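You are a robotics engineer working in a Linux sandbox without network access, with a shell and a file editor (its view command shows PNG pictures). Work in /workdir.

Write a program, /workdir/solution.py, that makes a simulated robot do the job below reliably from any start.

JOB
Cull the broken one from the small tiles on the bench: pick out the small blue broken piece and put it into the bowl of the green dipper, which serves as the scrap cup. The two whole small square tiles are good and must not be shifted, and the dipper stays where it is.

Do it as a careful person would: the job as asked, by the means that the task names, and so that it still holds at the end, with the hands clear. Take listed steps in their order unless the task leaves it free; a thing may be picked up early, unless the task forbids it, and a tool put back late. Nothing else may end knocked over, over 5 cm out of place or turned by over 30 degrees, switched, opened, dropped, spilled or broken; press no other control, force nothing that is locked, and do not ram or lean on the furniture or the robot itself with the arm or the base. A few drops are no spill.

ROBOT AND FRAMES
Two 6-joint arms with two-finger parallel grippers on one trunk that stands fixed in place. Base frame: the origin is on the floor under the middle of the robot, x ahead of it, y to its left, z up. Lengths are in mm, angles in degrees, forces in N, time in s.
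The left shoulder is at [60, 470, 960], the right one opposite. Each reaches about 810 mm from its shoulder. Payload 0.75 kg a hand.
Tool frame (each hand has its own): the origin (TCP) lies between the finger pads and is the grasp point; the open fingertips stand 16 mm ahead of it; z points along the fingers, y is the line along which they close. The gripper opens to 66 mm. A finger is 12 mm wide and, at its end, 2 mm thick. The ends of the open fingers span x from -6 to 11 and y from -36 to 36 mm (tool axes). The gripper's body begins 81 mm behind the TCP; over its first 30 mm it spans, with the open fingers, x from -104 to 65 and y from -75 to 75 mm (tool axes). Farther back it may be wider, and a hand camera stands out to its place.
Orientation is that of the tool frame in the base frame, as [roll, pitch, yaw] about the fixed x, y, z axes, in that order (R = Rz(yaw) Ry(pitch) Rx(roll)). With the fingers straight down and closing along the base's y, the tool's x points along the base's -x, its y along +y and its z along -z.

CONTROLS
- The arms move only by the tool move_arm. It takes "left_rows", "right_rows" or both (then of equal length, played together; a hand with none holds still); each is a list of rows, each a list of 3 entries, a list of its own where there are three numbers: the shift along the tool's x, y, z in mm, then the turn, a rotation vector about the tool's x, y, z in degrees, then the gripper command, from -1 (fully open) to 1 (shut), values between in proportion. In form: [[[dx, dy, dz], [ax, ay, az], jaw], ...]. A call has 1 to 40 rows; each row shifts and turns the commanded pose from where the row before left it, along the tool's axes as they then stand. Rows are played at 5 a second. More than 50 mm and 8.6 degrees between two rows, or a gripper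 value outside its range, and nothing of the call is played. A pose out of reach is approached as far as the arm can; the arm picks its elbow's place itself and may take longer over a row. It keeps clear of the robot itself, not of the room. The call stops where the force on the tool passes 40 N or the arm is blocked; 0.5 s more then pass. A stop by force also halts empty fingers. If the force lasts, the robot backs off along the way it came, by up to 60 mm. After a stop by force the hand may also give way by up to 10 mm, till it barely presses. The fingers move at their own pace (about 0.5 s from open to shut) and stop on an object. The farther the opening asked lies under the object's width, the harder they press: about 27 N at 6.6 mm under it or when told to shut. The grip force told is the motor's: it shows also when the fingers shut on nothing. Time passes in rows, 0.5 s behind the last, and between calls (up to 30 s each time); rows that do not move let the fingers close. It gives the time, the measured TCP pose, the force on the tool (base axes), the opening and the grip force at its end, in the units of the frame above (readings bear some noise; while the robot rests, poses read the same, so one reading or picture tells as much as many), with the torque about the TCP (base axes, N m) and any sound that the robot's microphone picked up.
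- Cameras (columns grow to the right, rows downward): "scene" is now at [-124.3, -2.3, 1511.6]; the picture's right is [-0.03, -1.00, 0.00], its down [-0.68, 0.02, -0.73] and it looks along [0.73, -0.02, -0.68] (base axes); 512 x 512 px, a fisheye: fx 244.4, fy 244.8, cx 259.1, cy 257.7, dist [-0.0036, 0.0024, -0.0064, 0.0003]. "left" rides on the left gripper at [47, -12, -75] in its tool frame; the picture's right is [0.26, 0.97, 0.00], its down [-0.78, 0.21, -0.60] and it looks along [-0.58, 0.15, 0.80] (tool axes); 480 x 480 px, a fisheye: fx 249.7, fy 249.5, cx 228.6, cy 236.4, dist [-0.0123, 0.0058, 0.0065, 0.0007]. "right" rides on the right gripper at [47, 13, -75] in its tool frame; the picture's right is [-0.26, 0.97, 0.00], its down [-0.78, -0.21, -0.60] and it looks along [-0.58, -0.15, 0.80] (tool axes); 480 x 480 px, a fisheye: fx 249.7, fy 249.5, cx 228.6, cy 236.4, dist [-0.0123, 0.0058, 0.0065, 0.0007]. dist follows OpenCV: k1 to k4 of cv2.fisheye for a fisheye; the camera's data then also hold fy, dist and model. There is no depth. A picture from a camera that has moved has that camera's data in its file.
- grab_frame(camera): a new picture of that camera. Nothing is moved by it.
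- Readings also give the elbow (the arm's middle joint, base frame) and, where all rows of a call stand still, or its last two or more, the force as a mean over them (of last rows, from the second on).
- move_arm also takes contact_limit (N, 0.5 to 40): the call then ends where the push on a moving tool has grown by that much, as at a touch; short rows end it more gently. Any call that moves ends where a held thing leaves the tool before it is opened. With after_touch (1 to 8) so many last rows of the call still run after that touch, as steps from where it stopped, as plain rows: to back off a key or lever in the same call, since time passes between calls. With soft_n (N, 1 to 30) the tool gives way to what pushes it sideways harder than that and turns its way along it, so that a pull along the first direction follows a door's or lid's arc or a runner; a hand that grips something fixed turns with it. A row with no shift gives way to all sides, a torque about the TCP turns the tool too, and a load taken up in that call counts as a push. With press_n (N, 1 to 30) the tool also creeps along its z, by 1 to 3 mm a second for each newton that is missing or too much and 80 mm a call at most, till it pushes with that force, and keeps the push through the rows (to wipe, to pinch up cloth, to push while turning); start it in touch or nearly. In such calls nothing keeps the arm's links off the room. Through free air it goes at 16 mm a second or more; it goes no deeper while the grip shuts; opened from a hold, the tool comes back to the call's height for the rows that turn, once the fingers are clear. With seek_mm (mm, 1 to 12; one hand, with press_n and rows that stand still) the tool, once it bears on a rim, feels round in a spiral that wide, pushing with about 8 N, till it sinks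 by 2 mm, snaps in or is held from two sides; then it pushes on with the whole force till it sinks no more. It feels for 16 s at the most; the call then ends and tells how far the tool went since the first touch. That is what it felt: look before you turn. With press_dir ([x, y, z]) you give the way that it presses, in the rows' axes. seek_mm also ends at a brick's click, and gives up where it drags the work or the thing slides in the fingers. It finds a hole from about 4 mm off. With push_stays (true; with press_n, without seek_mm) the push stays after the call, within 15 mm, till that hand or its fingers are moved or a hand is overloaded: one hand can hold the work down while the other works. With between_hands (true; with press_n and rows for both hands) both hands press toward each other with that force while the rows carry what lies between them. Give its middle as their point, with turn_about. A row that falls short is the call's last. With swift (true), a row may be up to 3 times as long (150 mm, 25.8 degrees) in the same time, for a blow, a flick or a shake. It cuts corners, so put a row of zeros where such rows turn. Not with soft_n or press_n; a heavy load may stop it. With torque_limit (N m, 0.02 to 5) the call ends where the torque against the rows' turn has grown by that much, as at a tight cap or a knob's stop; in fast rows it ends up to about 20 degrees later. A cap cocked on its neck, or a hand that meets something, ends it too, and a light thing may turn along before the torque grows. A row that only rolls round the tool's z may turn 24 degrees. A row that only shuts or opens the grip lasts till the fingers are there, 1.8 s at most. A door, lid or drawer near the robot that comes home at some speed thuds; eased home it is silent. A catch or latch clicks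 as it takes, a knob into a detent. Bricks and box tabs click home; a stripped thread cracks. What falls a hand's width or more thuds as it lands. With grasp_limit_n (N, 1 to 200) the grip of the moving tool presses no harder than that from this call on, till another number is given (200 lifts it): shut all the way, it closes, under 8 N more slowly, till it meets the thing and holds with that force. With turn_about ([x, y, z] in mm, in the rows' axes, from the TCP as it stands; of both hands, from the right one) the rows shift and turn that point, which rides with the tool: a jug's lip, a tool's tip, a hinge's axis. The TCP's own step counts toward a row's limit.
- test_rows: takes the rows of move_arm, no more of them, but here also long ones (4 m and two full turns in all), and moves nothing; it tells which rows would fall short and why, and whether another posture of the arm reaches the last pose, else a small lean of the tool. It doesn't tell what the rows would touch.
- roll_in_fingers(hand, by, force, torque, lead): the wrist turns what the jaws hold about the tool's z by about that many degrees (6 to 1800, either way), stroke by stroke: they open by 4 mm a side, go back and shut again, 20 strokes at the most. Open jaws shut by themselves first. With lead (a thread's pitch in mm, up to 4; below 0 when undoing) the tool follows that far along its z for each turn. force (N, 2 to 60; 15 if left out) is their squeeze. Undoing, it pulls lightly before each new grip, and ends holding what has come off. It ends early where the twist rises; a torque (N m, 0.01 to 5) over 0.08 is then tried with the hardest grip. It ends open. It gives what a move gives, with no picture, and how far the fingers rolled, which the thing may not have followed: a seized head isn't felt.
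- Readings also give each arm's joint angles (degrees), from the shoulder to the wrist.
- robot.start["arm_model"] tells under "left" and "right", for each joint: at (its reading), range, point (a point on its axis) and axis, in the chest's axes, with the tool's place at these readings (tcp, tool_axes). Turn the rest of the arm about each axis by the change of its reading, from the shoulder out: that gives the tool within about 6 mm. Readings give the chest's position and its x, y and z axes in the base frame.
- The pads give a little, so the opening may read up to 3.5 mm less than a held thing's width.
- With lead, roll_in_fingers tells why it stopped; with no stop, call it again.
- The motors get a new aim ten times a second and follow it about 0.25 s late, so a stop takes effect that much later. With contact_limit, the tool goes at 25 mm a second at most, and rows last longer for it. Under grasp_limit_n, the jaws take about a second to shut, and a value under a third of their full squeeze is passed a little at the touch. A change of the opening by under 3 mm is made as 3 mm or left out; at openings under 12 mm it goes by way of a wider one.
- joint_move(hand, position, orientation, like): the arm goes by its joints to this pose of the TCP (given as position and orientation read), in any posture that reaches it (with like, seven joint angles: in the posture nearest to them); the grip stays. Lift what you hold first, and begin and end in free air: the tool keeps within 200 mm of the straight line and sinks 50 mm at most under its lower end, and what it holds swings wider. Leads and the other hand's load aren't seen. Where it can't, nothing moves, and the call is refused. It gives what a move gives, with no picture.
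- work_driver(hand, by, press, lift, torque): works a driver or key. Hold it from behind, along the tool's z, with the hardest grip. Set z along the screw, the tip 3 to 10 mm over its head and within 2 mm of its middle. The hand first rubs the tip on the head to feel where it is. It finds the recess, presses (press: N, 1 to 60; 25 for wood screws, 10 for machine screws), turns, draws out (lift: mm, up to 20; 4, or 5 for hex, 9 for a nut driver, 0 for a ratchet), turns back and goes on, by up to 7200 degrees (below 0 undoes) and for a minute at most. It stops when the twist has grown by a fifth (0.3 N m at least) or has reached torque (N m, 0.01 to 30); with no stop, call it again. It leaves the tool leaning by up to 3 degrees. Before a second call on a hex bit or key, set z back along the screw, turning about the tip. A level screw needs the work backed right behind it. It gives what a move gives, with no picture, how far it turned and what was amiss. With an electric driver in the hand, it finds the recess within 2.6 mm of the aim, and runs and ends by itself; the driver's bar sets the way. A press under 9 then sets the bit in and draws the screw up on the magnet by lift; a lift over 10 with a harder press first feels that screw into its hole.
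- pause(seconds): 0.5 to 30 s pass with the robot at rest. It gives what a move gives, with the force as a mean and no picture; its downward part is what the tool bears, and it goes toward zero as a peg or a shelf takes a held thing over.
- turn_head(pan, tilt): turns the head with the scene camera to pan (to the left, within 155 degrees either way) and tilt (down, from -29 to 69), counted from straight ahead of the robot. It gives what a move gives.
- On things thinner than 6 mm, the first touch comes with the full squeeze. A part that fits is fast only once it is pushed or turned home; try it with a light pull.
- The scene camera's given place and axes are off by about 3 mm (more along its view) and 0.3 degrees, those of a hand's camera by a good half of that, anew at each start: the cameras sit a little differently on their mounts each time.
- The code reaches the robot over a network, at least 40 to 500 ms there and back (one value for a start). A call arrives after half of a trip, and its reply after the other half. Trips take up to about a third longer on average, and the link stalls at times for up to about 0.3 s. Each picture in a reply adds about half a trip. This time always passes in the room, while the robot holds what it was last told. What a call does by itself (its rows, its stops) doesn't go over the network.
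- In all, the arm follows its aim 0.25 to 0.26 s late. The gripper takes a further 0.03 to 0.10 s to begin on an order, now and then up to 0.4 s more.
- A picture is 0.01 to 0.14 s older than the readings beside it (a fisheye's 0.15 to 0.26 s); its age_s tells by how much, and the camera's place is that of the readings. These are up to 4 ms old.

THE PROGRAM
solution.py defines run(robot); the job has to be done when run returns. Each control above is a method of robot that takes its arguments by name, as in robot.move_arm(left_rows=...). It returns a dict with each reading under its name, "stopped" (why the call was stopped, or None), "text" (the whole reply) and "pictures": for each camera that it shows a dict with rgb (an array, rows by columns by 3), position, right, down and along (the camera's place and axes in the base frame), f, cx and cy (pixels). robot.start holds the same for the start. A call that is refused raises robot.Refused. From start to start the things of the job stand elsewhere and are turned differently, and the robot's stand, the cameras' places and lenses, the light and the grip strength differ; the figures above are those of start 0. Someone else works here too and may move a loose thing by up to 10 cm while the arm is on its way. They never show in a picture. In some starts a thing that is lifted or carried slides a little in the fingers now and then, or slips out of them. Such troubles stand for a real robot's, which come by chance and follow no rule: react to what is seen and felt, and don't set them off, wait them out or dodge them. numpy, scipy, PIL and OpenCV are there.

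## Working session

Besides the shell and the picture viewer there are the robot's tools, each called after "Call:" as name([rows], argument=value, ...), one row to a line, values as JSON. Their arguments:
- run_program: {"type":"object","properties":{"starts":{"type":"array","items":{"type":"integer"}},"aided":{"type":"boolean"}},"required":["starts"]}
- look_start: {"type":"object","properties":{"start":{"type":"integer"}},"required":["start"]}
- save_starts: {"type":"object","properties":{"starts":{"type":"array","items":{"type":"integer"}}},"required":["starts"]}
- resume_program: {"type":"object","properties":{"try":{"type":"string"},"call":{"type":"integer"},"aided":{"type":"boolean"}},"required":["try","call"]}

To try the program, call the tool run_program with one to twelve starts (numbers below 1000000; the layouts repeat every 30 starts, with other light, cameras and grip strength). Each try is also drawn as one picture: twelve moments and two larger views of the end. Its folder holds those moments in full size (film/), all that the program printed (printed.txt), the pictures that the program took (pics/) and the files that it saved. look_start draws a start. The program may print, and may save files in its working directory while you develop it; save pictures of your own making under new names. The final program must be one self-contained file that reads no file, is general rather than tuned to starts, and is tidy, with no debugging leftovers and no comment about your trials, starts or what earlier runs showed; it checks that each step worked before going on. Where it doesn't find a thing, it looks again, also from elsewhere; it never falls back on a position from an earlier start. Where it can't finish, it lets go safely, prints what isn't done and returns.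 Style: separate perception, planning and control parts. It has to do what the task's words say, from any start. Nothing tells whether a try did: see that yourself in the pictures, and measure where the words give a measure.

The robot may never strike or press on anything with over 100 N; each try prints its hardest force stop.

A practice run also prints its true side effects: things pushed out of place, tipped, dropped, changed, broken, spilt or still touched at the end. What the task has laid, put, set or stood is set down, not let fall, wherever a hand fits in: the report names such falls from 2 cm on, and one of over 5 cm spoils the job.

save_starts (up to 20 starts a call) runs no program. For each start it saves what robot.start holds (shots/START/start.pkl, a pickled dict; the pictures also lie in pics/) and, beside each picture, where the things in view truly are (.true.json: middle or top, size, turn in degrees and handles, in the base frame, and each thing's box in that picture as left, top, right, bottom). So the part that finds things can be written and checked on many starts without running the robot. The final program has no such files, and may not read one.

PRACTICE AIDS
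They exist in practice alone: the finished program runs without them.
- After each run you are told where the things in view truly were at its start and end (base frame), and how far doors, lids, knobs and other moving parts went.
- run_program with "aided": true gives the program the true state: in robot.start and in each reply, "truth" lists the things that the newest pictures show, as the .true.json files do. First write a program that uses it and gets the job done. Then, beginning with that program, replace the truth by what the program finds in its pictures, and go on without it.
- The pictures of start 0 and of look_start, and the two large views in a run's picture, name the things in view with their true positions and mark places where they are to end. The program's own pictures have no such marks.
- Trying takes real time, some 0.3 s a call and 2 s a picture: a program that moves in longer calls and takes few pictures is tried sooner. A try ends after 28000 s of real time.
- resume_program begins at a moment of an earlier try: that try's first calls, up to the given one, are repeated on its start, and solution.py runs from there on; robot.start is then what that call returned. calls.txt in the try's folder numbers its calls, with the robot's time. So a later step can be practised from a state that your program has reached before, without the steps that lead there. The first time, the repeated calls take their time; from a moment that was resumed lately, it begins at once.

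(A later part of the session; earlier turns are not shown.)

```bash
cd /workdir/dev; cat p2_plan.py
```

```text
# ----------------------------------------------------------------------------------
# Planning
# ----------------------------------------------------------------------------------

LOOKING_Z = 975.0
HANDOVER_Z = 995.0
TRAVEL_Z = 1020.0
EDGE_OPENING = 60.0
FACE_OPENING = 52.0
RELEASE_PLAY = 7.0
TIP_CLEARANCE = 5.0
FLOOR_GAP = 6.0
BODY_ROOM = 24.0
FOREARM_ROOM = 62.0
DETOUR_COST = 120.0  # of a grip from which the piece has to be laid down and taken again

# The hand behind its fingers, in the tool frame: knuckles, rail, camera and the box opposite.
HAND_BODY = np.array([(0, y, -55) for y in (-65, 65)]
                     + list(itertools.product((-22, 22), (-75, -38, 0, 38, 75), (-81, -111)))
                     + list(itertools.product((65,), (-20, 20), (-70, -100)))
                     + list(itertools.product((-104, -65), (-22, 22), (-85, -130))), float)


class Surroundings:
    """What the arms keep clear of, as upright blocks with rounded corners."""

    # Each block: x, y, half length, half width, heading, corner radius, top.
    BENCH = np.array([(0, 0, 2000, 2000, 0, 0, BENCH_Z)])
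    # Measured from the middle of the stacked tiles.
    WORKPLACE = np.array([
        (0, 0, 50, 50, 0, 0, TILES_Z),                       # the tiles
        (288, -5, 164, 328, 0, 0, 974),                      # the upturned tray
        (250, -40, 0, 0, 0, 170, 998),                       # the lid on it
        (110, -67, 125, 13, 1.13, 0, 1015),                  # the stick on the lid
        (330, 100, 160, 400, 0, 0, 1050),                    # the things farther back
        (33, 577, 0, 0, 0, 210, 997),                        # the basin
        (-25, 404, 55, 5, -0.17, 12, 1068),                  # its handle
        (-62, 430, 0, 0, 0, 16, 1091)])                      # the ladle in it

    def __init__(self):
        self.tiles = None
        self.blocks = self.BENCH

    def arrange(self, tiles, bowl):
        belly, lean = transform(bowl, -BELLY_DEPTH * UP), bowl[:3, 2] * (1, 1, 0)
        handle = belly + 85 * unit(lean)
        dipper = [(*belly[:2], 0, 0, 0, BOWL_RADIUS + 3, bowl[2, 3] + MOUTH_RADIUS * np.linalg.norm(lean)),
                  (*handle[:2], 60, 14, np.arctan2(lean[1], lean[0]), 0, BENCH_Z + 40)]
        self.tiles = tiles
        self.blocks = np.vstack([self.BENCH, self.WORKPLACE + np.r_[tiles[:2], np.zeros(5)], dipper])

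    def clearance(self, points, first_block=0):
        """How far each point is from the nearest block."""
        x, y, length, width, heading, radius, top = self.blocks[first_block:].T
        local = ((points[:, :1] - x) + 1j * (points[:, 1:2] - y)) * np.exp(-1j * heading)
        beside = self._outside(np.abs(local.real) - length, np.abs(local.imag) - width) - radius
        return self._outside(beside, points[:, 2:] - top).min(1)

    @staticmethod
    def _outside(a, b):
        return np.hypot(np.maximum(a, 0), np.maximum(b, 0)) + np.minimum(np.maximum(a, b), 0)


class Kinematics:
    """Tells how comfortably an arm, elbow up, reaches a pose of its tool."""

    def __init__(self, model, chest, surroundings):
        shoulder, elbow, wrist = np.array(model["point"])[[1, 3, 5]]
        self.surroundings = surroundings
        self.shoulder = shoulder + chest
        self.side = np.sign(shoulder[1])
        self.upper = np.linalg.norm(elbow - shoulder)
        self.fore = np.linalg.norm(wrist - elbow)
        self.hand = np.linalg.norm(model["tcp"] - wrist)

    def _links(self, tool):
        """From shoulder to wrist, the elbow's axis, and the forearm's direction."""
        to_wrist = tool[:3, 3] - self.hand * tool[:3, 2] - self.shoulder
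        span, across = np.linalg.norm(to_wrist), unit(np.cross(UP, to_wrist))
        cosine = min((span ** 2 + self.fore ** 2 - self.upper ** 2) / (2 * span * self.fore), 1)
        forearm = (cosine * to_wrist + np.sqrt(1 - cosine ** 2) * np.cross(across, to_wrist)) / span
        return to_wrist, across, forearm

    def posture(self, tool):
        """Reach to spare in mm, and the wrist's twist, bend and roll in degrees."""
        to_wrist, across, forearm = self._links(tool)
        hinge = unit(np.cross(forearm, tool[:3, 2]))
        twist = np.arctan2(np.cross(across, hinge) @ forearm, across @ hinge)
        roll = np.arctan2(np.cross(hinge, tool[:3, 1]) @ tool[:3, 2], hinge @ tool[:3, 1])
        bend = angle_between(forearm, tool[:3, 2])
        return (self.upper + self.fore - np.linalg.norm(to_wrist), *np.degrees([twist, bend, roll]))

    def room(self, tool):
        """How much more room than they need the hand's body and the forearm have."""
        to_wrist, _, forearm = self._links(tool)
        along = self.shoulder + to_wrist - np.linspace(0, self.fore, 16)[:, None] * forearm
        return (self.surroundings.clearance(transform(tool, HAND_BODY)).min() - BODY_ROOM,
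                self.surroundings.clearance(along).min() - FOREARM_ROOM)

    def margins(self, tool, spare_wanted):
        """How far the pose is from each of the arm's limits and from the things around."""
        spare, twist, bend, roll = self.posture(tool)
        return np.r_[spare - spare_wanted, 75 - abs(twist), bend - 22, 118 - bend, 160 - abs(roll),
                     self.room(tool)]

    def strain(self, tool, spare_wanted=25):
        """Zero for a pose well within reach and clear of things, growing with what it lacks."""
        return np.maximum(-self.margins(tool, spare_wanted), 0).sum()

    def awkwardness(self, tool):
        """By how many degrees the wrist leaves the range where it can follow any small correction."""
        _, twist, bend, roll = self.posture(tool)
        return np.maximum([abs(twist) - 50, 42 - bend, abs(roll) - 135], 0)

    def _within_reach(self, tool):
        """The pose, drawn towards the shoulder if the arm would be at full stretch."""
        to_wrist = self._links(tool)[0]
        excess = np.linalg.norm(to_wrist) - (self.upper + self.fore - 9)
        return nudged(tool, -unit(to_wrist) * max(excess, 0))

    def turning_points(self, start, goal):
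        """Poses on the way that keep the wrist from rolling through its end stop."""
        first, last = self.posture(start)[3], self.posture(goal)[3]
        if abs(last - first) < 120:
            return []
        z = unit(start[:3, 2] + goal[:3, 2])
        middle = make_pose(axes_from(z, start[:3, 0]), (start[:3, 3] + goal[:3, 3]) / 2)
        roll = np.radians((first + last) / 2 - self.posture(middle)[3])
        return [nudged(middle, rotation=z * roll)]

    def path(self, start, goals, pace):
        """Poses at most pace mm apart that lead through the goals, easing off at each."""
        poses = []
        for goal in goals:
            shift, swing = (goal - start)[:3, 3], turn_between(start, goal)
            count = max(np.linalg.norm(shift) / pace, np.degrees(np.linalg.norm(swing)) / 8)
            share = np.linspace(0, 1, int(np.ceil(1.25 * count)) + 2)[1:]
            share -= 0.25 * np.sin(2 * np.pi * share) / (2 * np.pi)
            poses += [self._within_reach(nudged(start, shift * s, swing * s)) for s in share]
            start = poses[-1]
        return poses

    def outward(self, place):
        """The level direction from the shoulder to a place."""
        return unit((place - self.shoulder) * (1, 1, 0))

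    def leaning(self, place, lean, roll):
        """Tool axes that lean away from the shoulder; unrolled, the camera is on the near side."""
        outward = self.outward(place)
        return axes_from(outward * np.sin(lean) - UP * np.cos(lean), -outward) @ turn(UP * roll)

    def parking_pose(self):
        return make_pose(axes_from(-UP, -AHEAD), (280, 270 * self.side, 1140))


@dataclass
class Grip:
    """A tool pose in the piece's frame, and whether it takes the faces or the edges."""
    pose: np.ndarray
    by_faces: bool

    def width(self):
        return np.ptp(PIECE_CORNERS @ PIECE_NORMALS[0 if self.by_faces else 2])

    def opening(self):
        return FACE_OPENING if self.by_faces else EDGE_OPENING

    def seated(self, held):
        """The piece's pose in the tool frame once the pads have squared and centred it."""
        normal = held[:3, :3] @ PIECE_NORMALS[0 if self.by_faces else 2]
        held = nudged(held, rotation=turn_onto(normal, LEFT * np.sign(normal[1])))
        across = transform(held, PIECE_CORNERS)[:, 1]
        return nudged(held, -LEFT * (across.min() + across.max()) / 2)


def backed_off(tool, gap):
    return nudged(tool, -gap * tool[:3, 2])


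def raised_to(tool, z):
    return nudged(tool, UP * max(z - tool[2, 3], 0))


def finger_points(opening):
    """Points along the edges of both fingers, in the tool frame."""
    back = np.arange(0, 72, 3.0)
    half_width, thickness = finger_section(back)
    return np.vstack([np.column_stack([PAD_X + edge * half_width,
                                       side * (opening / 2 + outer * thickness),
                                       FINGER_TIP - back])
                      for side in (-1, 1) for edge in (-1, 1) for outer in (0, 1)])


def edge_grip(face, camera_side, lean, slant):
    """Across the long side and the blunt corner, the fingertips just short of the far face."""
    z = np.array([-np.sin(lean), 0, -face * np.cos(lean)])
    rotation = turn(AHEAD * face * slant) @ axes_from(z, AHEAD * camera_side)
    pose = make_pose(rotation, (10.0, 4.2, 0) - rotation @ (PAD_X, 0, FINGER_TIP - 6))
    lowest = (transform(pose, finger_points(EDGE_OPENING))[:, 2] * face).min()
    return Grip(nudged(pose, UP * face * (TIP_CLEARANCE - PIECE_THICKNESS / 2 - lowest)), False)


def face_grip(camera_side, heading=np.radians(14)):
    """On both faces, from the wide end, the fingertips just short of the centre of mass."""
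    z = np.array([np.cos(heading), np.sin(heading), 0])
    rotation = axes_from(z, np.cross(UP, z) * camera_side)
    return Grip(make_pose(rotation, (0, 1, 0) - rotation @ (PAD_X, 0, FINGER_TIP + 5)), True)


def cheapest(options):
    """The best of options that each begin with their cost."""
    return min(options, key=lambda option: option[0])


def plan_route(kinematics, start, goal, held):
    """Poses that lead up, across and down, just high enough to pass over everything."""
    tips = finger_points(FULL_OPENING)[::24]
    if held is not None:
        tips = np.vstack([tips, transform(held, PIECE_CORNERS)])
    options = []
    for z in np.arange(TRAVEL_Z, 1200, 25):
        first, last = raised_to(start, z), raised_to(goal, z)
        stops = [first, *kinematics.turning_points(first, last), last]
        room = min(min(*kinematics.room(pose), kinematics.surroundings.clearance(transform(pose, tips)).min() - 25)
                   for pose in kinematics.path(stops[0], stops[1:], 25))
        options.append((0.05 * z - min(room, 10), stops + [goal]))
        if room > 10:
            break
    return cheapest(options)[1]


def plan_viewpoint(kinematics, place):
    """The cost of a tool pose from which the hand's camera looks down on a place, and the pose."""
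    options = []
    for lean in np.radians(np.arange(15, 56, 5)):
        z = kinematics.leaning(place, lean, 0)[:, 2]
        tool = make_pose(axes_from(z, LEFT * kinematics.side), place + z * (LOOKING_Z - place[2]) / z[2])
        options.append((kinematics.strain(tool) + 10 * lean, tool))
    return cheapest(options)


def plan_overviews(kinematics):
    """Tool poses from which the hand's camera sees much of the bench."""
    rotation = axes_from(0.35 * AHEAD - UP, LEFT * kinematics.side)
    return [make_pose(rotation, (470, y * kinematics.side, 1130)) for y in (130, 0)]


def plan_bowl_views(kinematics, bowl):
    """The cost of two tool poses side by side that see into the bowl past the fingers, and the poses."""
    sights = 210 * unit([(-0.12, across * kinematics.side, 1) for across in (0.45, -0.33)])
    options = []
    for lean, roll in itertools.product(np.radians(np.arange(0, 51, 10)), np.radians(np.arange(-150, 151, 30))):
        rotation = kinematics.leaning(bowl[:3, 3], lean, roll)
        tools = [make_pose(rotation, bowl[:3, 3] - rotation @ (sight + CAMERA)) for sight in sights]
        slant = angle_between(-rotation @ sights.sum(0), bowl[:3, 2])
        low = max(990 - min(tool[2, 3] for tool in tools), 0)
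        options.append((sum(map(kinematics.strain, tools)) + low + 25 * slant + 4 * abs(roll), tools))
    return cheapest(options)


def leaves_room_for_taker(held):
    """Whether a hand that holds the piece so by its edges stays clear of the wide end."""
    return held[2, 0] < 0.05


def possible_grips(piece):
    """Each grip from above with its cost: by the edges if the piece lies, by the faces if it stands."""
    if abs(piece[2, 2]) > 0.7:
        for camera_side, lean, slant in itertools.product((-1, 1), range(-45, 46, 5), (-6.5, 0, 6.5)):
            grip = edge_grip(np.sign(piece[2, 2]), camera_side, *np.radians([lean, slant]))
            detour = not leaves_room_for_taker(np.linalg.inv(grip.pose))
            yield abs(lean - 15) + abs(slant) + DETOUR_COST * detour, grip
    else:
        for camera_side, heading in itertools.product((-1, 1), range(0, 360, 10)):
            grip = face_grip(camera_side, np.radians(heading))
            lean = np.degrees(angle_between((piece @ grip.pose)[:3, 2], -UP))
            if lean < 50:
                yield lean / 2 + np.ptp(PIECE_CORNERS @ grip.pose[:3, 0]), grip


def plan_pick(kinematics, piece):
    """The cost and the grip for lifting the piece from where it rests."""
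    piece, options = levelled(piece), []
    for cost, grip in possible_grips(piece):
        tool = piece @ grip.pose
        strain = kinematics.strain(tool) + kinematics.strain(backed_off(tool, 45))
        fingers = transform(tool, finger_points(grip.opening()))
        cramp = max(-kinematics.surroundings.clearance(fingers, 1).min(), 0)
        options.append((cost + 3 * strain + 3 * cramp + abs(kinematics.posture(tool)[3]) / 10, grip))
    return cheapest(options)


def plan_laying_down(kinematics, picker, held, grip):
    """A tool pose that leaves the piece flat on a clear spot, where the picker can take it again."""
    surroundings = kinematics.surroundings
    spots = list(itertools.product(surroundings.tiles[0] + np.arange(-30, 50, 25), range(-270, 131, 20)))
    outline = np.vstack([transform(held, PIECE_CORNERS), finger_points(grip.opening())[::5]])
    # Set down aslant, the piece sinks onto a face when the fingers open.
    if grip.by_faces:
        downs = [(0, (0, side * 0.7, 1)) for side in (-1, 1)]
    else:
        downs = [(abs(tilt), turn(LEFT * np.radians(tilt)) @ held[:3, 2] * np.sign(held[2, 2]))
                 for tilt in (-22, 0, 22)]
    options = []
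    for (cost, down), yaw in itertools.product(downs, np.radians(np.arange(0, 360, 24))):
        rotation = turn(UP * yaw) @ turn(turn_onto(down, -UP))
        piece = make_pose(rotation) @ held
        face = np.sign(piece[2, 2])
        flat = turn(turn_onto(face * piece[:3, 2], UP)) @ piece[:3, :3]
        height = BENCH_Z + 3 - transform(piece, PIECE_CORNERS)[:, 2].min()
        taking = edge_grip(face, 1, np.radians(25), 0).pose
        for x, y in spots:
            tool = make_pose(rotation, (x - piece[0, 3], y - piece[1, 3], height))
            spot = make_pose(flat, (x, y, BENCH_Z + PIECE_THICKNESS / 2))
            cramp = max(15 - surroundings.clearance(transform(tool, outline), 1).min(), 0)
            far = max(25 - picker.posture(spot @ taking)[0], 0)
            options.append((cost + 8 * cramp + 6 * kinematics.strain(tool, 15) + 2 * far, tool, spot))
    options.sort(key=lambda option: option[0])
    return cheapest((cost + plan_pick(picker, spot)[0], tool) for cost, tool, spot in options[:25])[1]


def room_for_fingers(rim, opening):
    """How far each point of the rim (in the tool frame) is from the outside of the fingers."""
    half_width, thickness = finger_section(np.maximum(FINGER_TIP - rim[:, 2], 0))
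    beyond = np.column_stack([np.abs(rim[:, 0] - PAD_X) - half_width,
                              np.abs(rim[:, 1]) - opening / 2 - thickness, rim[:, 2] - FINGER_TIP])
    return np.linalg.norm(np.maximum(beyond, 0), axis=1) + np.minimum(beyond[:, :2].max(1), 0)


def room_for_corners(corners, way):
    """How far each corner (in the bowl's frame) passes inside the rim on its way in."""
    crossing = (corners - corners[:, 2:] * way / way[2])[:, :2]
    slant = unit(crossing) @ way[:2] / way[2]
    return (MOUTH_RADIUS - np.linalg.norm(crossing, axis=1)) / np.hypot(1, slant)


def floor_gap(points):
    """How far each point (in the bowl's frame) is from the floor and the lower wall."""
    section = np.column_stack([np.hypot(points[:, 0], points[:, 1]), points[:, 2]])
    inward = unit(np.diff(BOWL_INSIDE, axis=0))[:, ::-1] * (1, -1)
    gap = ((section[:, None] - BOWL_INSIDE[1:]) * inward).sum(2).min(1)
    return np.maximum(gap, points[:, 2] + 25)


@dataclass
class Lowering:
    """Where the tool lets go, the straight way there, the piece's depth and its room at the rim."""
    tool: np.ndarray
    way: np.ndarray
    depth: float
    room: float
    cost: float = 0.0
    parameters: np.ndarray = None

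    def short_of(self, gap):
        return nudged(self.tool, -gap * self.way)


def plan_lowering(kinematics, bowl, held, width, earlier=None, rotation=None):
    """A deep and roomy place in the bowl, or None.

    With an earlier plan, the new one keeps near it; with a rotation too, the tool
    keeps these axes and the earlier way.
    """
    corners = transform(held, PIECE_CORNERS)
    to_bowl, outward = np.linalg.inv(bowl), kinematics.outward(bowl[:3, 3])
    sideways = unit(np.cross(UP, bowl[:3, 2]))
    belly = transform(bowl, -BELLY_DEPTH * UP)
    free = rotation is None

    # x: the piece's place in the bowl, the room left, the tool's lean and roll, the way's lean.
    def lowering(x):
        if free:
            axes = axes_from(np.array([x[4], x[5], -60]), -outward) @ turn(UP * x[6] / 60)
            way = axes @ unit([x[7], x[8], 60])
        else:
            axes, way = rotation, earlier.way
        tool = make_pose(axes, transform(bowl, x[:3]) - axes @ held[:3, 3])
        return Lowering(tool, way, -bowl[2, :3] @ x[:3], x[3])

    def margins(x):
        plan = lowering(x)
        inside = to_bowl @ plan.tool
        placed = transform(inside, corners)
        rim = transform(np.linalg.inv(inside), RIM)
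        passing = np.vstack([rim + gap * plan.way @ plan.tool[:3, :3] for gap in (0, 25)])
        values = [room_for_fingers(passing, width + RELEASE_PLAY) - plan.room,
                  room_for_corners(placed, plan.way @ bowl[:3, :3]) - plan.room,
                  floor_gap(placed) - FLOOR_GAP]
        if free:
            values += [kinematics.margins(plan.short_of(gap), 22) for gap in (0, 45, 90)]
        return np.concatenate(values)

    def cost(x):
        # The round-bottomed dipper rolls if the piece comes to lie to one side of its handle.
        aside = (transform(bowl, x[:3]) - belly) @ sideways
        value = bowl[2, :3] @ x[:3] - 8 * x[3] + 0.32 * x[3] ** 2 + 0.08 * aside ** 2
        if free:
            value += ((x[4:6] - 12 * outward[:2]) ** 2).sum() / 250 + x[6] ** 2 / 6000 + x[7:] @ x[7:] / 100
            # The camera has to see into the mouth all the way.
            camera = transform(to_bowl @ lowering(x).tool, CAMERA)
            value += 60 * max(angle_between(camera, UP) - 0.7, 0) ** 2
        return value

    starts = [np.r_[0, 0, -20, 2, 25 * outward[:2], roll, 0, 0] for roll in (-150, -80, 0, 80, 150)]
    bounds = [(-20, 20), (-20, 20), (-45, 10), (1, 13), (-90, 90), (-90, 90), (-180, 180), (-25, 25), (-25, 25)]
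    if not free:
        starts, bounds = [(0, 0, -10, 2), (0, 0, -25, 2)], bounds[:4]
    elif earlier is not None:
        starts = [earlier.parameters, np.r_[0, 0, -20, 2, earlier.parameters[4:7], 0, 0]]
        bounds[6] = earlier.parameters[6] + np.array([-30, 30])
    found = [minimize(cost, x, method="SLSQP", bounds=bounds, constraints={"type": "ineq", "fun": margins},
                      options={"maxiter": 50, "ftol": 0.01, "eps": 0.02}).x for x in starts]
    x = min(found, key=lambda x: cost(x) - 20 * min(margins(x).min(), 0))
    return replace(lowering(x), cost=cost(x), parameters=x) if margins(x).min() > -2 else None


def plan_takings(both_kinematics, bowl):
    """For each arm, the face grips that get the piece deep enough into the bowl, each after its cost."""
    plans = [[(plan_lowering(kinematics, bowl, np.linalg.inv(grip.pose), grip.width()), grip)
              for grip in (face_grip(-1), face_grip(1))] for kinematics in both_kinematics]
    deepest = max((plan.depth for each in plans for plan, _ in each if plan), default=0)
    return [[(plan.cost, grip) for plan, grip in each if plan and plan.depth >= min(deepest, 10)]
            for each in plans]


def plan_handover(giver, taker, held, takings):
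    """The giving tool's pose and the taking grip: low over the bench and easy for both wrists."""
    along = unit((0, -taker.side, -0.9))
    below = unit(np.cross(along, AHEAD) * -taker.side)
    usual = make_pose(axes_from(below * np.sign(held[2, 2]), along),
                      (giver.surroundings.tiles[0], -20 * taker.side, HANDOVER_Z))
    freedom = Doubt((3, 8, 2), (3, 3, 3), np.eye(3))

    def residuals(x, grip):
        piece = freedom.apply(usual, x)
        giving, taking = piece @ np.linalg.inv(held), piece @ grip.pose
        margins = np.r_[giver.margins(giving, 30), taker.margins(taking, 45),
                        taker.margins(backed_off(taking, 80), 15)] - 10
        return np.r_[x, np.minimum(margins, 0), giver.awkwardness(giving) / 3, taker.awkwardness(taking) / 2]

    options = []
    for cost, grip in takings:
        result = least_squares(residuals, np.zeros(6), args=(grip,), max_nfev=25)
        options.append((cost + result.cost / 5, freedom.apply(usual, result.x) @ np.linalg.inv(held), grip))
    return cheapest(options)[1:]
```

```bash
cd /workdir/dev; cat p3_ctrl.py
```

```text
# ----------------------------------------------------------------------------------
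# Control
# ----------------------------------------------------------------------------------

ATTEMPTS = 10


class Setback(Exception):
    """A step did not work; the job is taken up again from how things stand."""


def require(condition, complaint):
    if not condition:
        raise Setback(complaint)


def sure(sighting, quality=0.5):
    return sighting is not None and sighting.quality >= quality


class Arm:
    """One arm: remembers what it was told, reads where it got to."""

    def __init__(self, robot, name, surroundings):
        self.robot, self.name = robot, name
        self.kinematics = Kinematics(robot.start["arm_model"][name], robot.start["chest position"], surroundings)
        self._read(robot.start)
        self.mount = np.linalg.inv(self.pose) @ View(robot.start["pictures"][name]).pose
        self.aim = self.pose.copy()
        self.jaw = -1.0
        self.grip = None
        self.held = None  # the piece's pose in the tool frame
        self.way_in = None  # while the hand is in among things: the direction it came in by
        self.opening_in = FULL_OPENING  # and the opening that there is room for
        self.wound_up = False  # a joint has run into its end stop

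    def _read(self, reply):
        angles = reply[self.name + "_orientation"]
        self.pose = make_pose(Rotation.from_euler("xyz", angles, degrees=True).as_matrix(),
                              reply[self.name + "_position"])
        self.opening = reply[self.name + "_width"]

    def _play(self, rows):
        for first in range(0, len(rows), 40):
            try:
                reply = self.robot.move_arm(**{self.name + "_rows": rows[first:first + 40]})
                self._read(reply)
                trouble = reply["stopped"]
            except self.robot.Refused as refusal:
                trouble = refusal
            if trouble:
                self.aim = self.pose.copy()
                raise Setback(f"the {self.name} arm was stopped: {trouble}")
        # Rows that the arm could not follow are lost.
        if "out of reach" in reply["text"] or distance(self.aim, self.pose) > 40:
            self.aim = self.pose.copy()
        if "at its end" in reply["text"] and not self.wound_up:
            self.wound_up = True
            raise Setback(f"a joint of the {self.name} arm is at its end")

    def _still(self, count):
        return [[[0, 0, 0], [0, 0, 0], self.jaw]] * count

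    def move(self, *goals, pace=30.0):
        """Go through these poses in straight lines, at most pace mm a row, and come to rest."""
        rows = []
        for pose in self.kinematics.path(self.aim, goals, pace):
            step = np.linalg.inv(self.aim) @ pose
            turned = Rotation.from_matrix(step[:3, :3]).as_rotvec(degrees=True)
            rows.append([step[:3, 3].tolist(), turned.tolist(), self.jaw])
            self.aim = pose
        self._play(rows + self._still(1))

    def travel(self, goal, *onward):
        """Go to a pose over whatever is in the way, gently if the piece is held."""
        route = plan_route(self.kinematics, self.aim, goal, self.held)
        self.move(*route, *onward, pace=35 if self.held is None else 20)

    def creep(self, goal, pace=10.0, tolerance=1.5, tries=4):
        """Go to a nearby pose slowly, allowing for the way the soft joints trail their aim."""
        for _ in range(tries):
            if distance(self.pose, goal) < tolerance:
                break
            self.move(nudged(self.aim, (goal - self.pose)[:3, 3], turn_between(self.pose, goal)), pace=pace)

    def set_opening(self, opening):
        self.jaw = float(np.clip(1 - 2 * opening / FULL_OPENING, -1, 1))
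        self._play(self._still(3))

    def take(self, grip, piece):
        """Shut the fingers on the piece, which stands at this pose."""
        held = np.linalg.inv(self.pose) @ piece
        self.set_opening(0)
        require(-5 < self.opening - grip.width() < 3, f"the {self.name} hand did not get a proper grip")
        self.grip, self.held = grip, grip.seated(held)

    def holds(self):
        return self.grip is not None and self.opening > self.grip.width() / 2

    def require_hold(self):
        require(self.holds(), f"the piece slipped out of the {self.name} hand")

    def let_go(self):
        self.grip = self.held = None
        self.set_opening(self.opening_in)

    def look(self):
        view = View(self.robot.grab_frame(camera=self.name)["pictures"][self.name], self.opening, self.held)
        self.pose = view.tool = view.pose @ np.linalg.inv(self.mount)
        return view

    def check_hold(self):
        """Make sure that the piece is still held, and see how far it has slid."""
        self.require_hold()
        view = self.look()
        seen = track_held_piece(view)
        if sure(seen, 0.55):
            self.held = view.held = np.linalg.inv(view.tool) @ seen.pose
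        return view

    def back_out(self):
        if self.way_in is not None:
            way, self.way_in, self.opening_in = self.way_in, None, FULL_OPENING
            self.move(nudged(self.aim, -80 * way), pace=15)

    def park(self):
        parking = self.kinematics.parking_pose()
        if distance(self.pose, parking) > 30:
            self.travel(parking)

    def unwind(self):
        """Get back to the arm's usual posture, well above everything."""
        self.move(raised_to(self.aim, 1160), pace=20)
        parking = self.kinematics.parking_pose()
        angles = Rotation.from_matrix(parking[:3, :3]).as_euler("xyz", degrees=True)
        try:
            self._read(self.robot.joint_move(
                hand=self.name, position=parking[:3, 3].tolist(), orientation=angles.tolist(),
                like=list(self.robot.start[self.name + "_joint angles"])))
        except self.robot.Refused as refusal:
            raise Setback(f"the {self.name} arm could not be unwound: {refusal}") from None
        self.aim, self.wound_up = self.pose.copy(), False

    def withdraw(self):
        """Get clear of everything and out of the head's sight; a held piece stays over the bench."""
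        if not self.holds() and (self.grip is not None or self.opening < self.opening_in - 3):
            self.let_go()
        self.back_out()
        if self.wound_up:
            self.unwind()
        if self.holds():
            self.move(raised_to(self.aim, TRAVEL_Z + 50), pace=20)
        else:
            self.park()


class Job:
    """The steps of the job, each of which checks its own result."""

    def __init__(self, robot):
        self.robot = robot
        self.surroundings = Surroundings()
        self.arms = [Arm(robot, name, self.surroundings) for name in ("right", "left")]
        self.tiles = None  # where the piece was first seen: on the stacked tiles
        self.bowl = None
        self.takings = {}  # for each arm, the face grips with which it reaches into the bowl

    def other(self, arm):
        return self.arms[arm is self.arms[0]]

    def holder(self):
        return next((arm for arm in self.arms if arm.holds()), None)

    def movable_arms(self):
        """The arms that may move about: while one holds the piece over the bench, only that one."""
        return self.arms if self.holder() is None else [self.holder()]

    def withdraw(self):
        for arm in sorted(self.arms, key=Arm.holds):
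            arm.withdraw()

    def overviews(self):
        """Pictures of the bench: from the head first, then from the hands."""
        for pan, tilt in ((0, 45), (-25, 55), (25, 35)):
            self.robot.turn_head(pan=pan, tilt=tilt)
            yield View(self.robot.grab_frame(camera="scene")["pictures"]["scene"])
        for arm in self.movable_arms():
            self.other(arm).park()
            for viewpoint in plan_overviews(arm.kinematics):
                arm.travel(viewpoint)
                yield arm.look()

    def search(self, spot, name):
        """The first place that is spotted in the overviews."""
        place = next((place for place in map(spot, self.overviews()) if place is not None), None)
        require(place is not None, f"the {name} is not seen")
        return place

    def survey_bowl(self):
        """Measure the bowl from two sides with a hand's camera; tells whether the piece is in it."""
        upright = make_pose(position=self.search(spot_bowl, "dipper"))
        known = self.bowl if self.bowl is not None and distance(self.bowl, upright) < 30 else upright
        self.surroundings.arrange(self.tiles, known)
        _, viewpoints, arm = cheapest((*plan_bowl_views(arm.kinematics, known), arm)
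                                      for arm in self.movable_arms())
        self.other(arm).park()
        views = []
        for viewpoint in viewpoints:
            arm.travel(viewpoint)
            views.append(arm.look())
        seen = find_bowl(views, upright, 25, 22)
        require(sure(seen), "the bowl's mouth cannot be made out")
        self.bowl = seen.pose
        self.surroundings.arrange(self.tiles, self.bowl)
        return self.holder() is None and any(piece_in_bowl(view, self.bowl) for view in views)

    def track_bowl(self, view, quality):
        """Follow the bowl's place as this hand sees it; its tilt stays as surveyed."""
        seen = find_bowl([view], self.bowl, 12, 2.5)
        require(sure(seen, quality) and distance(seen.pose, self.bowl) < 40, "the bowl is no longer where it was")
        self.bowl = make_pose(self.bowl[:3, :3], seen.pose[:3, 3])

    def view_piece(self, arm, place):
        """The pose of the piece that was spotted at a place, from near by."""
        self.other(arm).park()
        for _ in range(3):
            arm.travel(plan_viewpoint(arm.kinematics, place)[1])
            view = arm.look()
            seen = find_resting_piece(view, place)
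            if sure(seen) and np.linalg.norm((seen.pose[:3, 3] - place)[:2]) < 45:
                return seen.pose
            place = spot_piece(view, place, 150)
            require(place is not None, "the piece is no longer where it was spotted")
        raise Setback("the piece could not be made out from near by")

    def close_in(self, arm, piece, grip, gaps, track, tolerance):
        """Bring the open fingers round the piece step by step, looking after each step, and shut them."""
        def goal(gap):
            tool = piece @ grip.pose
            # Turning the wrist shifts the reading errors, so small turns are left out.
            if np.degrees(np.linalg.norm(turn_between(tool, arm.pose))) < (5 if grip.by_faces else 3):
                tool[:3, :3] = arm.pose[:3, :3]
            return backed_off(tool, gap)

        arm.set_opening(grip.opening())
        for gap in gaps:
            for _ in range(4):
                arm.way_in, arm.opening_in = goal(gap)[:3, 2], grip.opening()
                arm.creep(goal(gap))
                seen = track(arm.look(), piece)
                require(sure(seen) and distance(seen.pose, piece) < 30, "the piece is no longer where it was")
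                piece = seen.pose
                miss = transform(np.linalg.inv(goal(gap)), arm.pose[:3, 3])
                log('      gap', gap, 'miss', miss.round(1))  # DEV
                if (np.abs(miss) < np.add(tolerance, (gap / 12, gap / 12, gap / 4))).all():
                    break
            else:
                raise Setback(f"the {arm.name} hand could not be lined up with the piece")
        arm.take(grip, piece)

    def picking(self, arm, piece):
        """The cost of this arm's lifting the piece, with what follows from it, the grip and the arm."""
        cost, grip = plan_pick(arm.kinematics, piece)
        lowering_arm = arm if grip.by_faces else self.other(arm)
        return cost + (0 if self.takings[lowering_arm] else DETOUR_COST), grip, arm

    def pick(self):
        """Find the piece and lift it with the arm that suits best."""
        self.withdraw()
        place = self.search(spot_piece, "piece")
        viewer = min(self.arms, key=lambda arm: plan_viewpoint(arm.kinematics, place)[0])
        piece = self.view_piece(viewer, place)
        _, grip, arm = cheapest(self.picking(arm, piece) for arm in self.arms)
        if arm is not viewer:
            piece = self.view_piece(arm, piece[:3, 3])
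            _, grip = plan_pick(arm.kinematics, piece)
        tool = piece @ grip.pose
        require(arm.kinematics.posture(tool)[0] > 0, "the piece is out of reach")
        require(not lies_in_bowl(piece, self.bowl), "the piece seems to be in the bowl already")
        if np.degrees(np.linalg.norm(turn_between(tool, arm.pose))) > 45:
            arm.travel(backed_off(tool, 80))
        self.close_in(arm, piece, grip, (45, 22, 0), track_resting_piece, (3.5, 3.5, 2.5))
        arm.way_in = -UP
        arm.move(nudged(arm.aim, (-10, 0, 75)), pace=25)
        arm.way_in = None
        arm.require_hold()

    def lay_down(self, arm):
        """Leave the held piece on a clear spot of the bench."""
        picker = next((each for each in self.arms if self.takings.get(self.other(each))), arm)
        tool = plan_laying_down(arm.kinematics, picker.kinematics, arm.held, arm.grip)
        arm.travel(nudged(tool, UP * 40))
        arm.way_in, arm.opening_in = tool[:3, 2], arm.grip.opening()
        arm.creep(tool, tries=2)
        arm.let_go()
        arm.withdraw()

    def hand_over(self, giver):
        taker = self.other(giver)
        giving, grip = plan_handover(giver.kinematics, taker.kinematics, giver.held, self.takings[taker])
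        giver.travel(nudged(giving, UP * 15))
        giver.creep(giving, tolerance=6)
        giver.check_hold()
        piece = giver.pose @ giver.held
        above = piece[:3, 2] * np.sign(piece[2, 2])
        viewpoint = nudged(backed_off(piece @ grip.pose, 85), above * 40)
        taker.travel(backed_off(viewpoint, 60), viewpoint)
        taker.way_in = viewpoint[:3, 2]
        seen = track_piece(taker.look(), piece, 15, 5)
        require(sure(seen), "the taking hand does not see the piece")
        self.close_in(taker, seen.pose, grip, (60, 30, 0),
                      lambda view, piece: track_piece(view, piece, 5, 3), (3.5, 3, 3.5))
        taker.way_in, giver.way_in, giver.opening_in = None, giver.pose[:3, 2], FULL_OPENING
        giver.let_go()
        giver.withdraw()

    def lowering(self, arm, *earlier):
        plan = plan_lowering(arm.kinematics, self.bowl, arm.held, arm.grip.width(), *earlier)
        require(plan is not None, "there is no way into the bowl")
        log('      plan', round(plan.depth, 1), round(plan.parameters[3], 1), np.round(arm.kinematics.posture(plan.tool)), np.round(arm.kinematics.room(plan.tool)))  # DEV
        return plan

    def set_in_bowl(self, arm, plan):
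        arm.travel(plan.short_of(95))
        self.track_bowl(arm.check_hold(), 0.25)
        plan = self.lowering(arm, plan)
        arm.way_in, arm.opening_in = plan.way, arm.grip.width() + RELEASE_PLAY
        arm.move(plan.short_of(85), pace=20)
        for gap in (70, 45, 20):
            for _ in range(4):
                arm.creep(plan.short_of(gap), tries=3)
                self.track_bowl(arm.check_hold(), 0.3)
                plan = self.lowering(arm, plan, arm.pose[:3, :3])
                miss = arm.pose[:3, 3] - plan.short_of(gap)[:3, 3]
                log('      gap', gap, 'miss', (miss @ arm.pose[:3, :3]).round(1))  # DEV
                if np.linalg.norm(np.cross(miss, plan.way)) < 3.5:
                    break
            else:
                raise Setback("the piece could not be lined up with the bowl")
        arm.creep(plan.tool, tries=3)
        find_bowl([arm.look()], self.bowl, 12, 2.5)  # DEV
        arm.let_go()
        arm.back_out()
        arm.set_opening(FULL_OPENING)
        view = arm.look()
        self.track_bowl(view, 0.3)
        require(piece_in_bowl(view, self.bowl), "the piece is not seen in the bowl")

    def deliver(self):
        """Get the held piece into the bowl, or else lay it down for a better grip."""
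        arm = self.holder()
        arm.check_hold()
        if not arm.grip.by_faces and self.takings[self.other(arm)] and leaves_room_for_taker(arm.held):
            self.hand_over(arm)
            arm = self.other(arm)
        plan = plan_lowering(arm.kinematics, self.bowl, arm.held, arm.grip.width()) if arm.grip.by_faces else None
        if plan is None or plan.depth < 0 or plan.room < 3:
            self.lay_down(arm)
            raise Setback("the piece had to be laid down, to be taken another way")
        self.set_in_bowl(arm, plan)

    def attempt(self):
        """Do what is left of the job."""
        self.withdraw()
        if self.tiles is None:
            self.tiles = self.search(spot_piece, "piece")
        if not self.survey_bowl():
            self.takings = dict(zip(self.arms, plan_takings([arm.kinematics for arm in self.arms], self.bowl)))
            require(any(self.takings.values()), "neither arm reaches into the bowl")
            if self.holder() is None:
                self.pick()
            self.deliver()

    def clear_hands(self):
        """Leave the piece on the bench if it is still held, and park both arms."""
        self.withdraw()
        if self.holder() is not None:
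            self.lay_down(self.holder())


def succeeds(step, tries):
    for _ in range(tries):
        try:
            step()
            return True
        except Setback as setback:
            print(f"Setback: {setback}.")
    return False


def run(robot):
    job = Job(robot)
    done = succeeds(job.attempt, ATTEMPTS)
    if not succeeds(job.clear_hands, 3):
        print("Not done: the hands could not be brought clear.")
    next(job.overviews())  # DEV
    print("The broken piece lies in the dipper's bowl." if done
          else "Not done: the broken piece is not in the dipper's bowl.")
```

```bash
cd /workdir/dev; cat shim.py build.sh replay.py viz.py heads.py t25.py t26.py t19.py t18.py; ls /workdir/runs | tail -40
```

```text
# ---- development shim ----
import pickle as _pk, traceback as _tb
from PIL import Image as _Im
_DEV=open('dev.txt','w')
import builtins as _b
def log(*a): _b.print(*a,file=_DEV,flush=True)
def print(*a): _b.print(f'[{_N[0]}]',*a); log('>>>',*a)
_LOG=[]; _IMS=[]; _N=[0]; _FITS=[]
def _draw(view,place,pieces=(),mouths=(),text='',reach=75,size=300):
    c=CloseUp(view,np.array(place,float),reach); im=(255*np.clip(c.rgb/255,0,1)**.85).astype(np.uint8); k=size/im.shape[0]
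    im=cv2.resize(im,(size,size),interpolation=cv2.INTER_CUBIC)
    P=lambda X:(((c.project(X)+.5)*k-.5)*16).astype(np.int32)
    for T,col in zip(pieces,[(255,0,0),(255,255,0)]):
        if T is None: continue
        q=P(transform(T,PIECE_CORNERS))
        cv2.polylines(im,[q[:4],q[4:]]+[q[[i,i+4]] for i in range(4)],True,col,1,cv2.LINE_AA,4)
    a=np.linspace(0,6.283,60)
    for T,col in zip(mouths,[(255,0,255),(255,255,0)]):
        if T is None: continue
        cv2.polylines(im,[P(transform(T,np.c_[np.cos(a),np.sin(a),0*a]*MOUTH_RADIUS)),P(transform(T,[[0,0,0],[0,0,-63]]))],True,col,1,cv2.LINE_AA,4)
    cv2.putText(im,text,(3,14),0,.45,(0,0,0),3);cv2.putText(im,text,(3,14),0,.45,(255,255,0),1)
    return im
def _wrap(name,kind):
    f=globals()[name]
    def g(view,*a):
        if name=='track_held_piece': g0=view.held; guess=view.tool@g0
        else: g0=guess=a[0]
        r=f(view,*a); a=a[1:]
        if name=='find_bowl':
            for v in view[:-1]:
                _FITS.append((name,v.tag,g0,a,r and r.pose,-1)); _IMS.append(_draw(v,guess[:3,3],mouths=[r and r.pose],text=v.tag,reach=70))
            view=view[-1]
            if r: log('        tilt %.0f to %.0f'%(np.degrees(np.arccos(r.pose[2,2])),np.degrees(np.arctan2(r.pose[1,2],r.pose[0,2]))))
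        pl=guess if guess.ndim==1 else guess[:3,3]
        T=None if r is None else r.pose; q=-1 if r is None else r.quality
        _FITS.append((name,view.tag,g0,a,T,q))
        log(f'   [{view.tag}] {name} q={q:.2f}',None if T is None else (T[:3,3].round(1),(T[:3,3]-pl).round(1)),'' if T is None or guess.ndim==1 else np.degrees(turn_between(guess,T)).round(1))
        _IMS.append(_draw(view,pl if T is None else T[:3,3],**{kind:[T]},text=f'{view.tag} {name[:10]} {q:.2f}',reach=55 if kind=='pieces' else 70))
        return r
    globals()[name]=g
_wrap('find_resting_piece','pieces');_wrap('track_resting_piece','pieces');_wrap('track_held_piece','pieces');_wrap('track_piece','pieces');_wrap('find_bowl','mouths')
_vi=View.__init__
def _vinit(s,p,*a,**k): _vi(s,p,*a,**k); s.tag=p.get('tag','?')
View.__init__=_vinit
class _Spy:
    def __init__(s,r): s._r=r; s.start=r.start; s.Refused=r.Refused
    def __getattr__(s,n):
        f=getattr(s._r,n)
        def g(**k):
            r=f(**k); _N[0]+=1
            for c,p in r.get('pictures',{}).items(): p['tag']=f'{_N[0]}{c[0]}'
            _LOG.append((n,k,r))
            for t in r.get('truth',[]) if n=='grab_frame' else []:
                if t['name'] in('green dipper','broken tile piece'): log('        TRUE',t['name'][:6],t['centre'],t.get('yaw'),t.get('tilt'))
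            if n=='move_arm':
                for h in('left','right'):
                    if h+'_rows' in k: log(f' {_N[0]} t={r["clock"]} {h} n={len(k[h+"_rows"])}',r[h+'_position'],'F',r[h+'_force'],'w',r[h+'_width'],r[h+'_finger_force'],'q',np.round(r[h+'_joint angles']).astype(int)[[0,1,3,4,5,6]],r['stopped'] or '',[l for l in r['text'].split('\n') if 'reach' in l or 'clear' in l] or '',{a:b for a,b in r.items() if 'sound' in a or 'heard' in a} or '')
            return r
        return g
_run=run
def run(robot):
    try: _run(_Spy(robot))
    except Exception: print(_tb.format_exc()); raise
    finally:
        _pk.dump((robot.start,_LOG,_FITS),open('log.pkl','wb'))
        if _IMS:
            ims=_IMS+[np.zeros_like(_IMS[0])]*(-len(_IMS)%6)
            _Im.fromarray(np.vstack([np.hstack(ims[i:i+6]) for i in range(0,len(ims),6)])).save('fits.png')

def _wrap2(name):
    f=globals()[name]
    def g(view,*a):
        r=f(view,*a); log(f'   [{view.tag}] {name}',None if r is None else r.round()); return r
    globals()[name]=g
_wrap2('spot_piece');_wrap2('spot_bowl')
cd /workdir/dev; cat p0_head.py p1_perc.py p2_plan.py p3_ctrl.py > S.py
if [ "$1" = final ]; then grep -v '# DEV$' S.py > ../solution.py; else cat S.py shim.py > ../solution.py; fi
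python3 -c "import ast;ast.parse(open('../solution.py').read())"
import S,pickle,numpy as np,sys,time
from base import pose
from viz import draw,grid
np.set_printoptions(suppress=True,precision=1,linewidth=200)
def views(run):
    st,L,F=pickle.load(open(f'{run}/log.pkl','rb')); last=st; V={}
    M={h:np.linalg.inv(S.make_pose(*pose(st,h)[::-1]))@S.View(st['pictures'][h]).pose for h in('left','right')}
    def mk(p,c,w):
        v=S.View(p,w); v.tool=v.pose@np.linalg.inv(M[c]); return v
    for i,(n,k,r) in enumerate(L):
        if n=='grab_frame':
            for c,p in r['pictures'].items():
                if c=='scene': V[p['tag']]=lambda p=p:S.View(p)
                else: V[p['tag']]=lambda p=p,c=c,w=last[c+'_width']:mk(p,c,w)
        elif 'left_position' in r: last=r
    return V,F
import numpy as np,cv2,json
from PIL import Image
from grid import grid
def loadpic(f):
    p=json.load(open(f+'.json')); p['rgb']=np.array(Image.open(f+'.png').convert('RGB')); return p
def draw(S,view,place,pieces=(),mouths=(),text='',reach=75,size=300,gamma=1):
    c=S.CloseUp(view,np.array(place,float),reach); im=(255*np.clip(c.rgb/255,0,1)**gamma).astype(np.uint8); k=size/im.shape[0]
    im=cv2.resize(im,(size,size),interpolation=cv2.INTER_CUBIC)
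    P=lambda X:(((c.project(X)+.5)*k-.5)*16).astype(np.int32)
    for T,col in zip(pieces,[(255,0,0),(255,255,0)]):
        if T is None: continue
        q=P(S.transform(T,S.PIECE_CORNERS))
        cv2.polylines(im,[q[:4],q[4:]]+[q[[i,i+4]] for i in range(4)],True,col,1,cv2.LINE_AA,4)
    a=np.linspace(0,6.283,60)
    for T,col in zip(mouths,[(255,0,255),(255,255,0)]):
        if T is None: continue
        cv2.polylines(im,[P(S.transform(T,np.c_[np.cos(a),np.sin(a),0*a]*S.MOUTH_RADIUS)),P(S.transform(T,[[0,0,0],[0,0,-63]]))],True,col,1,cv2.LINE_AA,4)
    cv2.putText(im,text,(3,14),0,.45,(0,0,0),3);cv2.putText(im,text,(3,14),0,.45,(255,255,0),1)
    return im
import pickle,glob,json,numpy as np,os
def truth(s):
    th={t['name']:t for f in glob.glob(f'../shots/{s%30}/pics/*.true.json') for t in json.load(open(f))['things']}
    d=th['green dipper'];yaw=np.radians(d['yaw']);t=np.radians(d['tilt']);h=np.array([np.cos(yaw),np.sin(yaw),0]); n=h*np.sin(t)+[0,0,np.cos(t)]
    C=np.array(d['centre'])-49.5*(h*np.cos(t)-[0,0,np.sin(t)])+33*n
    return dict(tiles=np.array(th['small diamond tile']['centre']),mouth=C,n=n)
def load():
    D=[]
    for d in sorted(glob.glob('../runs/0*/log.pkl')):
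        s=int(d.split('start')[1].split('/')[0]); 
        try: st,L,*_=pickle.load(open(d,'rb'))
        except Exception: continue
        k=0
        for e in L:
            if len(e)==3 and e[0]=='grab_frame' and 'scene' in e[2]['pictures'] and k<3:
                p=e[2]['pictures']['scene']
                if int(p.get('tag','99s')[:-1])<12: D.append((f'r{d[8:11]}_{s}_{p["tag"]}',p,truth(s))); k+=1
    for d in sorted(glob.glob('../shots/*'),key=lambda d:int(d.split('/')[-1])):
        s=int(d.split('/')[-1]); D.append((f's{s}',pickle.load(open(d+'/start.pkl','rb'))['pictures']['scene'],truth(s)))
    return D
if __name__=='__main__': D=load(); pickle.dump(D,open('heads.pkl','wb')); print(len(D),sum(n[0]=='r' for n,_,_ in D))
import S,pickle,numpy as np,cv2,sys
from grid import grid
D=pickle.load(open('heads.pkl','rb')); ims=[]
for n,p,t in [d for d in D if d[0] in sys.argv[1:]]:
    v=S.View(p); g,rgb=v.from_above(882); o=S.blurred(S.orangeness(rgb),2)
    for im in (np.clip(rgb,0,255),np.dstack([np.clip(o*600,0,255)]*3)):
        im=np.ascontiguousarray(im[::-1,::-1].astype(np.uint8)); cv2.putText(im,n,(3,14),0,.5,(255,0,0),2); ims.append(im)
grid(ims,4,'../v.png')
import S,pickle,numpy as np,time
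np.set_printoptions(suppress=True,precision=0,linewidth=200)
D=pickle.load(open('heads.pkl','rb')); LG=[]; S.log=lambda *a:LG.append(' '.join(map(str,a)).strip())
E=[]
for n,p,t in D:
    LG.clear(); t0=time.time(); v=S.View(p); r=[f(v) for f in(S.spot_tiles,S.spot_piece,S.spot_bowl)]
    e=[np.full(2,np.nan) if x is None else x[:2]-y[:2] for x,y in zip(r,(t['tiles'],t['tiles']+(1,-1,0),t['mouth']))]
    E.append(np.r_[n[0]=='r',np.concatenate(e),float(LG[1].split()[-1]),float(LG[2].split()[-1])])
    if (n[0]=='r' and np.isnan(E[-1]).any()) or any(np.linalg.norm(x)>k for x,k in zip(e,(9,35 if n[0]=='s' else 25,40 if n[0]=='s' else 20))): print(n,*e,LG)
E=np.array(E); R=E[E[:,0]==1]; np.set_printoptions(precision=2)
print('runs mean',np.nanmean(R,0),'\nsd',np.nanstd(R,0),'\nmin',np.nanmin(R,0),'\nmax',np.nanmax(R,0)); print('shots found',np.isfinite(E[E[:,0]==0]).sum(0),time.time()-t0)
from replay import *
import cv2,os,glob
def truebowl(d):
    yaw=np.radians(d['yaw']);t=np.radians(d['tilt']);h=np.array([np.cos(yaw),np.sin(yaw),0]); n=h*np.sin(t)+[0,0,np.cos(t)]
    return S.make_pose(S.axes_from(n,S.AHEAD),np.array(d['centre'])-49.5*(h*np.cos(t)-[0,0,np.sin(t)])+33*n)
def cases(runs):
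    for run in runs:
        V,F=views('../runs/'+run); st,L,_=pickle.load(open(f'../runs/{run}/log.pkl','rb'))
        held={t:T for n,t,g,a,T,q in F if n=='track_held_piece'}
        for name,tag,guess,a,T,q in F:
            if name not in('find_mouth','find_bowl'): continue
            th={t['name']:t for t in L[int(tag[:-1])-1][2].get('truth',[])}
            if 'green dipper' not in th: continue
            yield run,tag,V[tag](),truebowl(th['green dipper']),held.get(tag),th.get('broken tile piece'),T
def show(f,T,text):
    im=(255*np.clip(f.crop.rgb/255,0,1)**.8).astype(np.uint8)
    for p,w in zip(f.pixels,f.weights): cv2.circle(im,tuple(p.round().astype(int)),1,(255,0,0) if w>.6 else (0,0,255),-1)
    if T is not None: cv2.polylines(im,[(f.crop.project(S.transform(T,S.RIM))*16).astype(np.int32)],True,(255,255,0),1,cv2.LINE_AA,4)
    im=im[40:-40,40:-40].copy(); cv2.putText(im,text,(3,18),0,.6,(255,0,0),2); return im
if __name__=='__main__':
    ims=[]; rng=np.random.default_rng(0); E=[]
    for i,(run,tag,v,B,P,tp,old) in enumerate(cases(sorted(os.path.basename(r) for r in glob.glob(sys.argv[1])))):
        if P is not None: v.held=np.linalg.inv(v.tool)@P
        off=P[:3,3]-tp['centre'] if P is not None and tp else np.zeros(3)
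        g=S.nudged(B,off+rng.normal(0,8,3),rng.normal(0,.05,3))
        t0=time.time(); r=S.find_bowl([v],g,15,3); f=S.Rim(v,g[:3,3])
        if r is None: print(run,tag,None); ims.append(show(f,None,run[-2:]+' '+tag)); continue
        e=r.pose[:3,3]-B[:3,3]-off; a=np.degrees(S.angle_between(r.pose[:3,2],B[:3,2]))
        if P is not None:
            E.append(np.r_[e,a,r.quality]); print(run[-2:],tag,e,'t%.0f q%.2f'%(a,r.quality),end=' | ' if len(E)%3 else '\n')
        if r.quality<.5: ims.append(show(f,r.pose,run[-2:]+' '+tag+' %.2f'%r.quality))
    print(np.mean(E,0),np.std(E,0),len(ims)); grid(ims[:18],6,'../v.png')
from replay import *
import cv2
ims=[]
for spec in sys.argv[1:]:
    run,*tags=spec.split(',')
    V,F=views('../runs/'+run)
    for t in tags:
        v=V[t](); im=np.clip(v.rgb,0,255).astype(np.uint8)
        if t[-1]=='s': im=im[176:336,190:350]
        im=cv2.resize(im,(400,400),interpolation=cv2.INTER_CUBIC); cv2.putText(im,run[4:]+' '+t,(5,20),0,.6,(255,0,0),2); ims.append(im)
grid(ims,4,'../v.png')
003_start0
004_start20
005_start20
006_start20
007_start0
007_start20
008_start30
008_start31
008_start32
008_start35
008_start44
008_start47
008_start53
008_start57
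009_start30
009_start31
009_start35
009_start53
009_start56
009_start57
010_start60
010_start61
010_start62
010_start63
010_start64
010_start65
010_start66
010_start67
010_start68
010_start69
010_start70
010_start87
```

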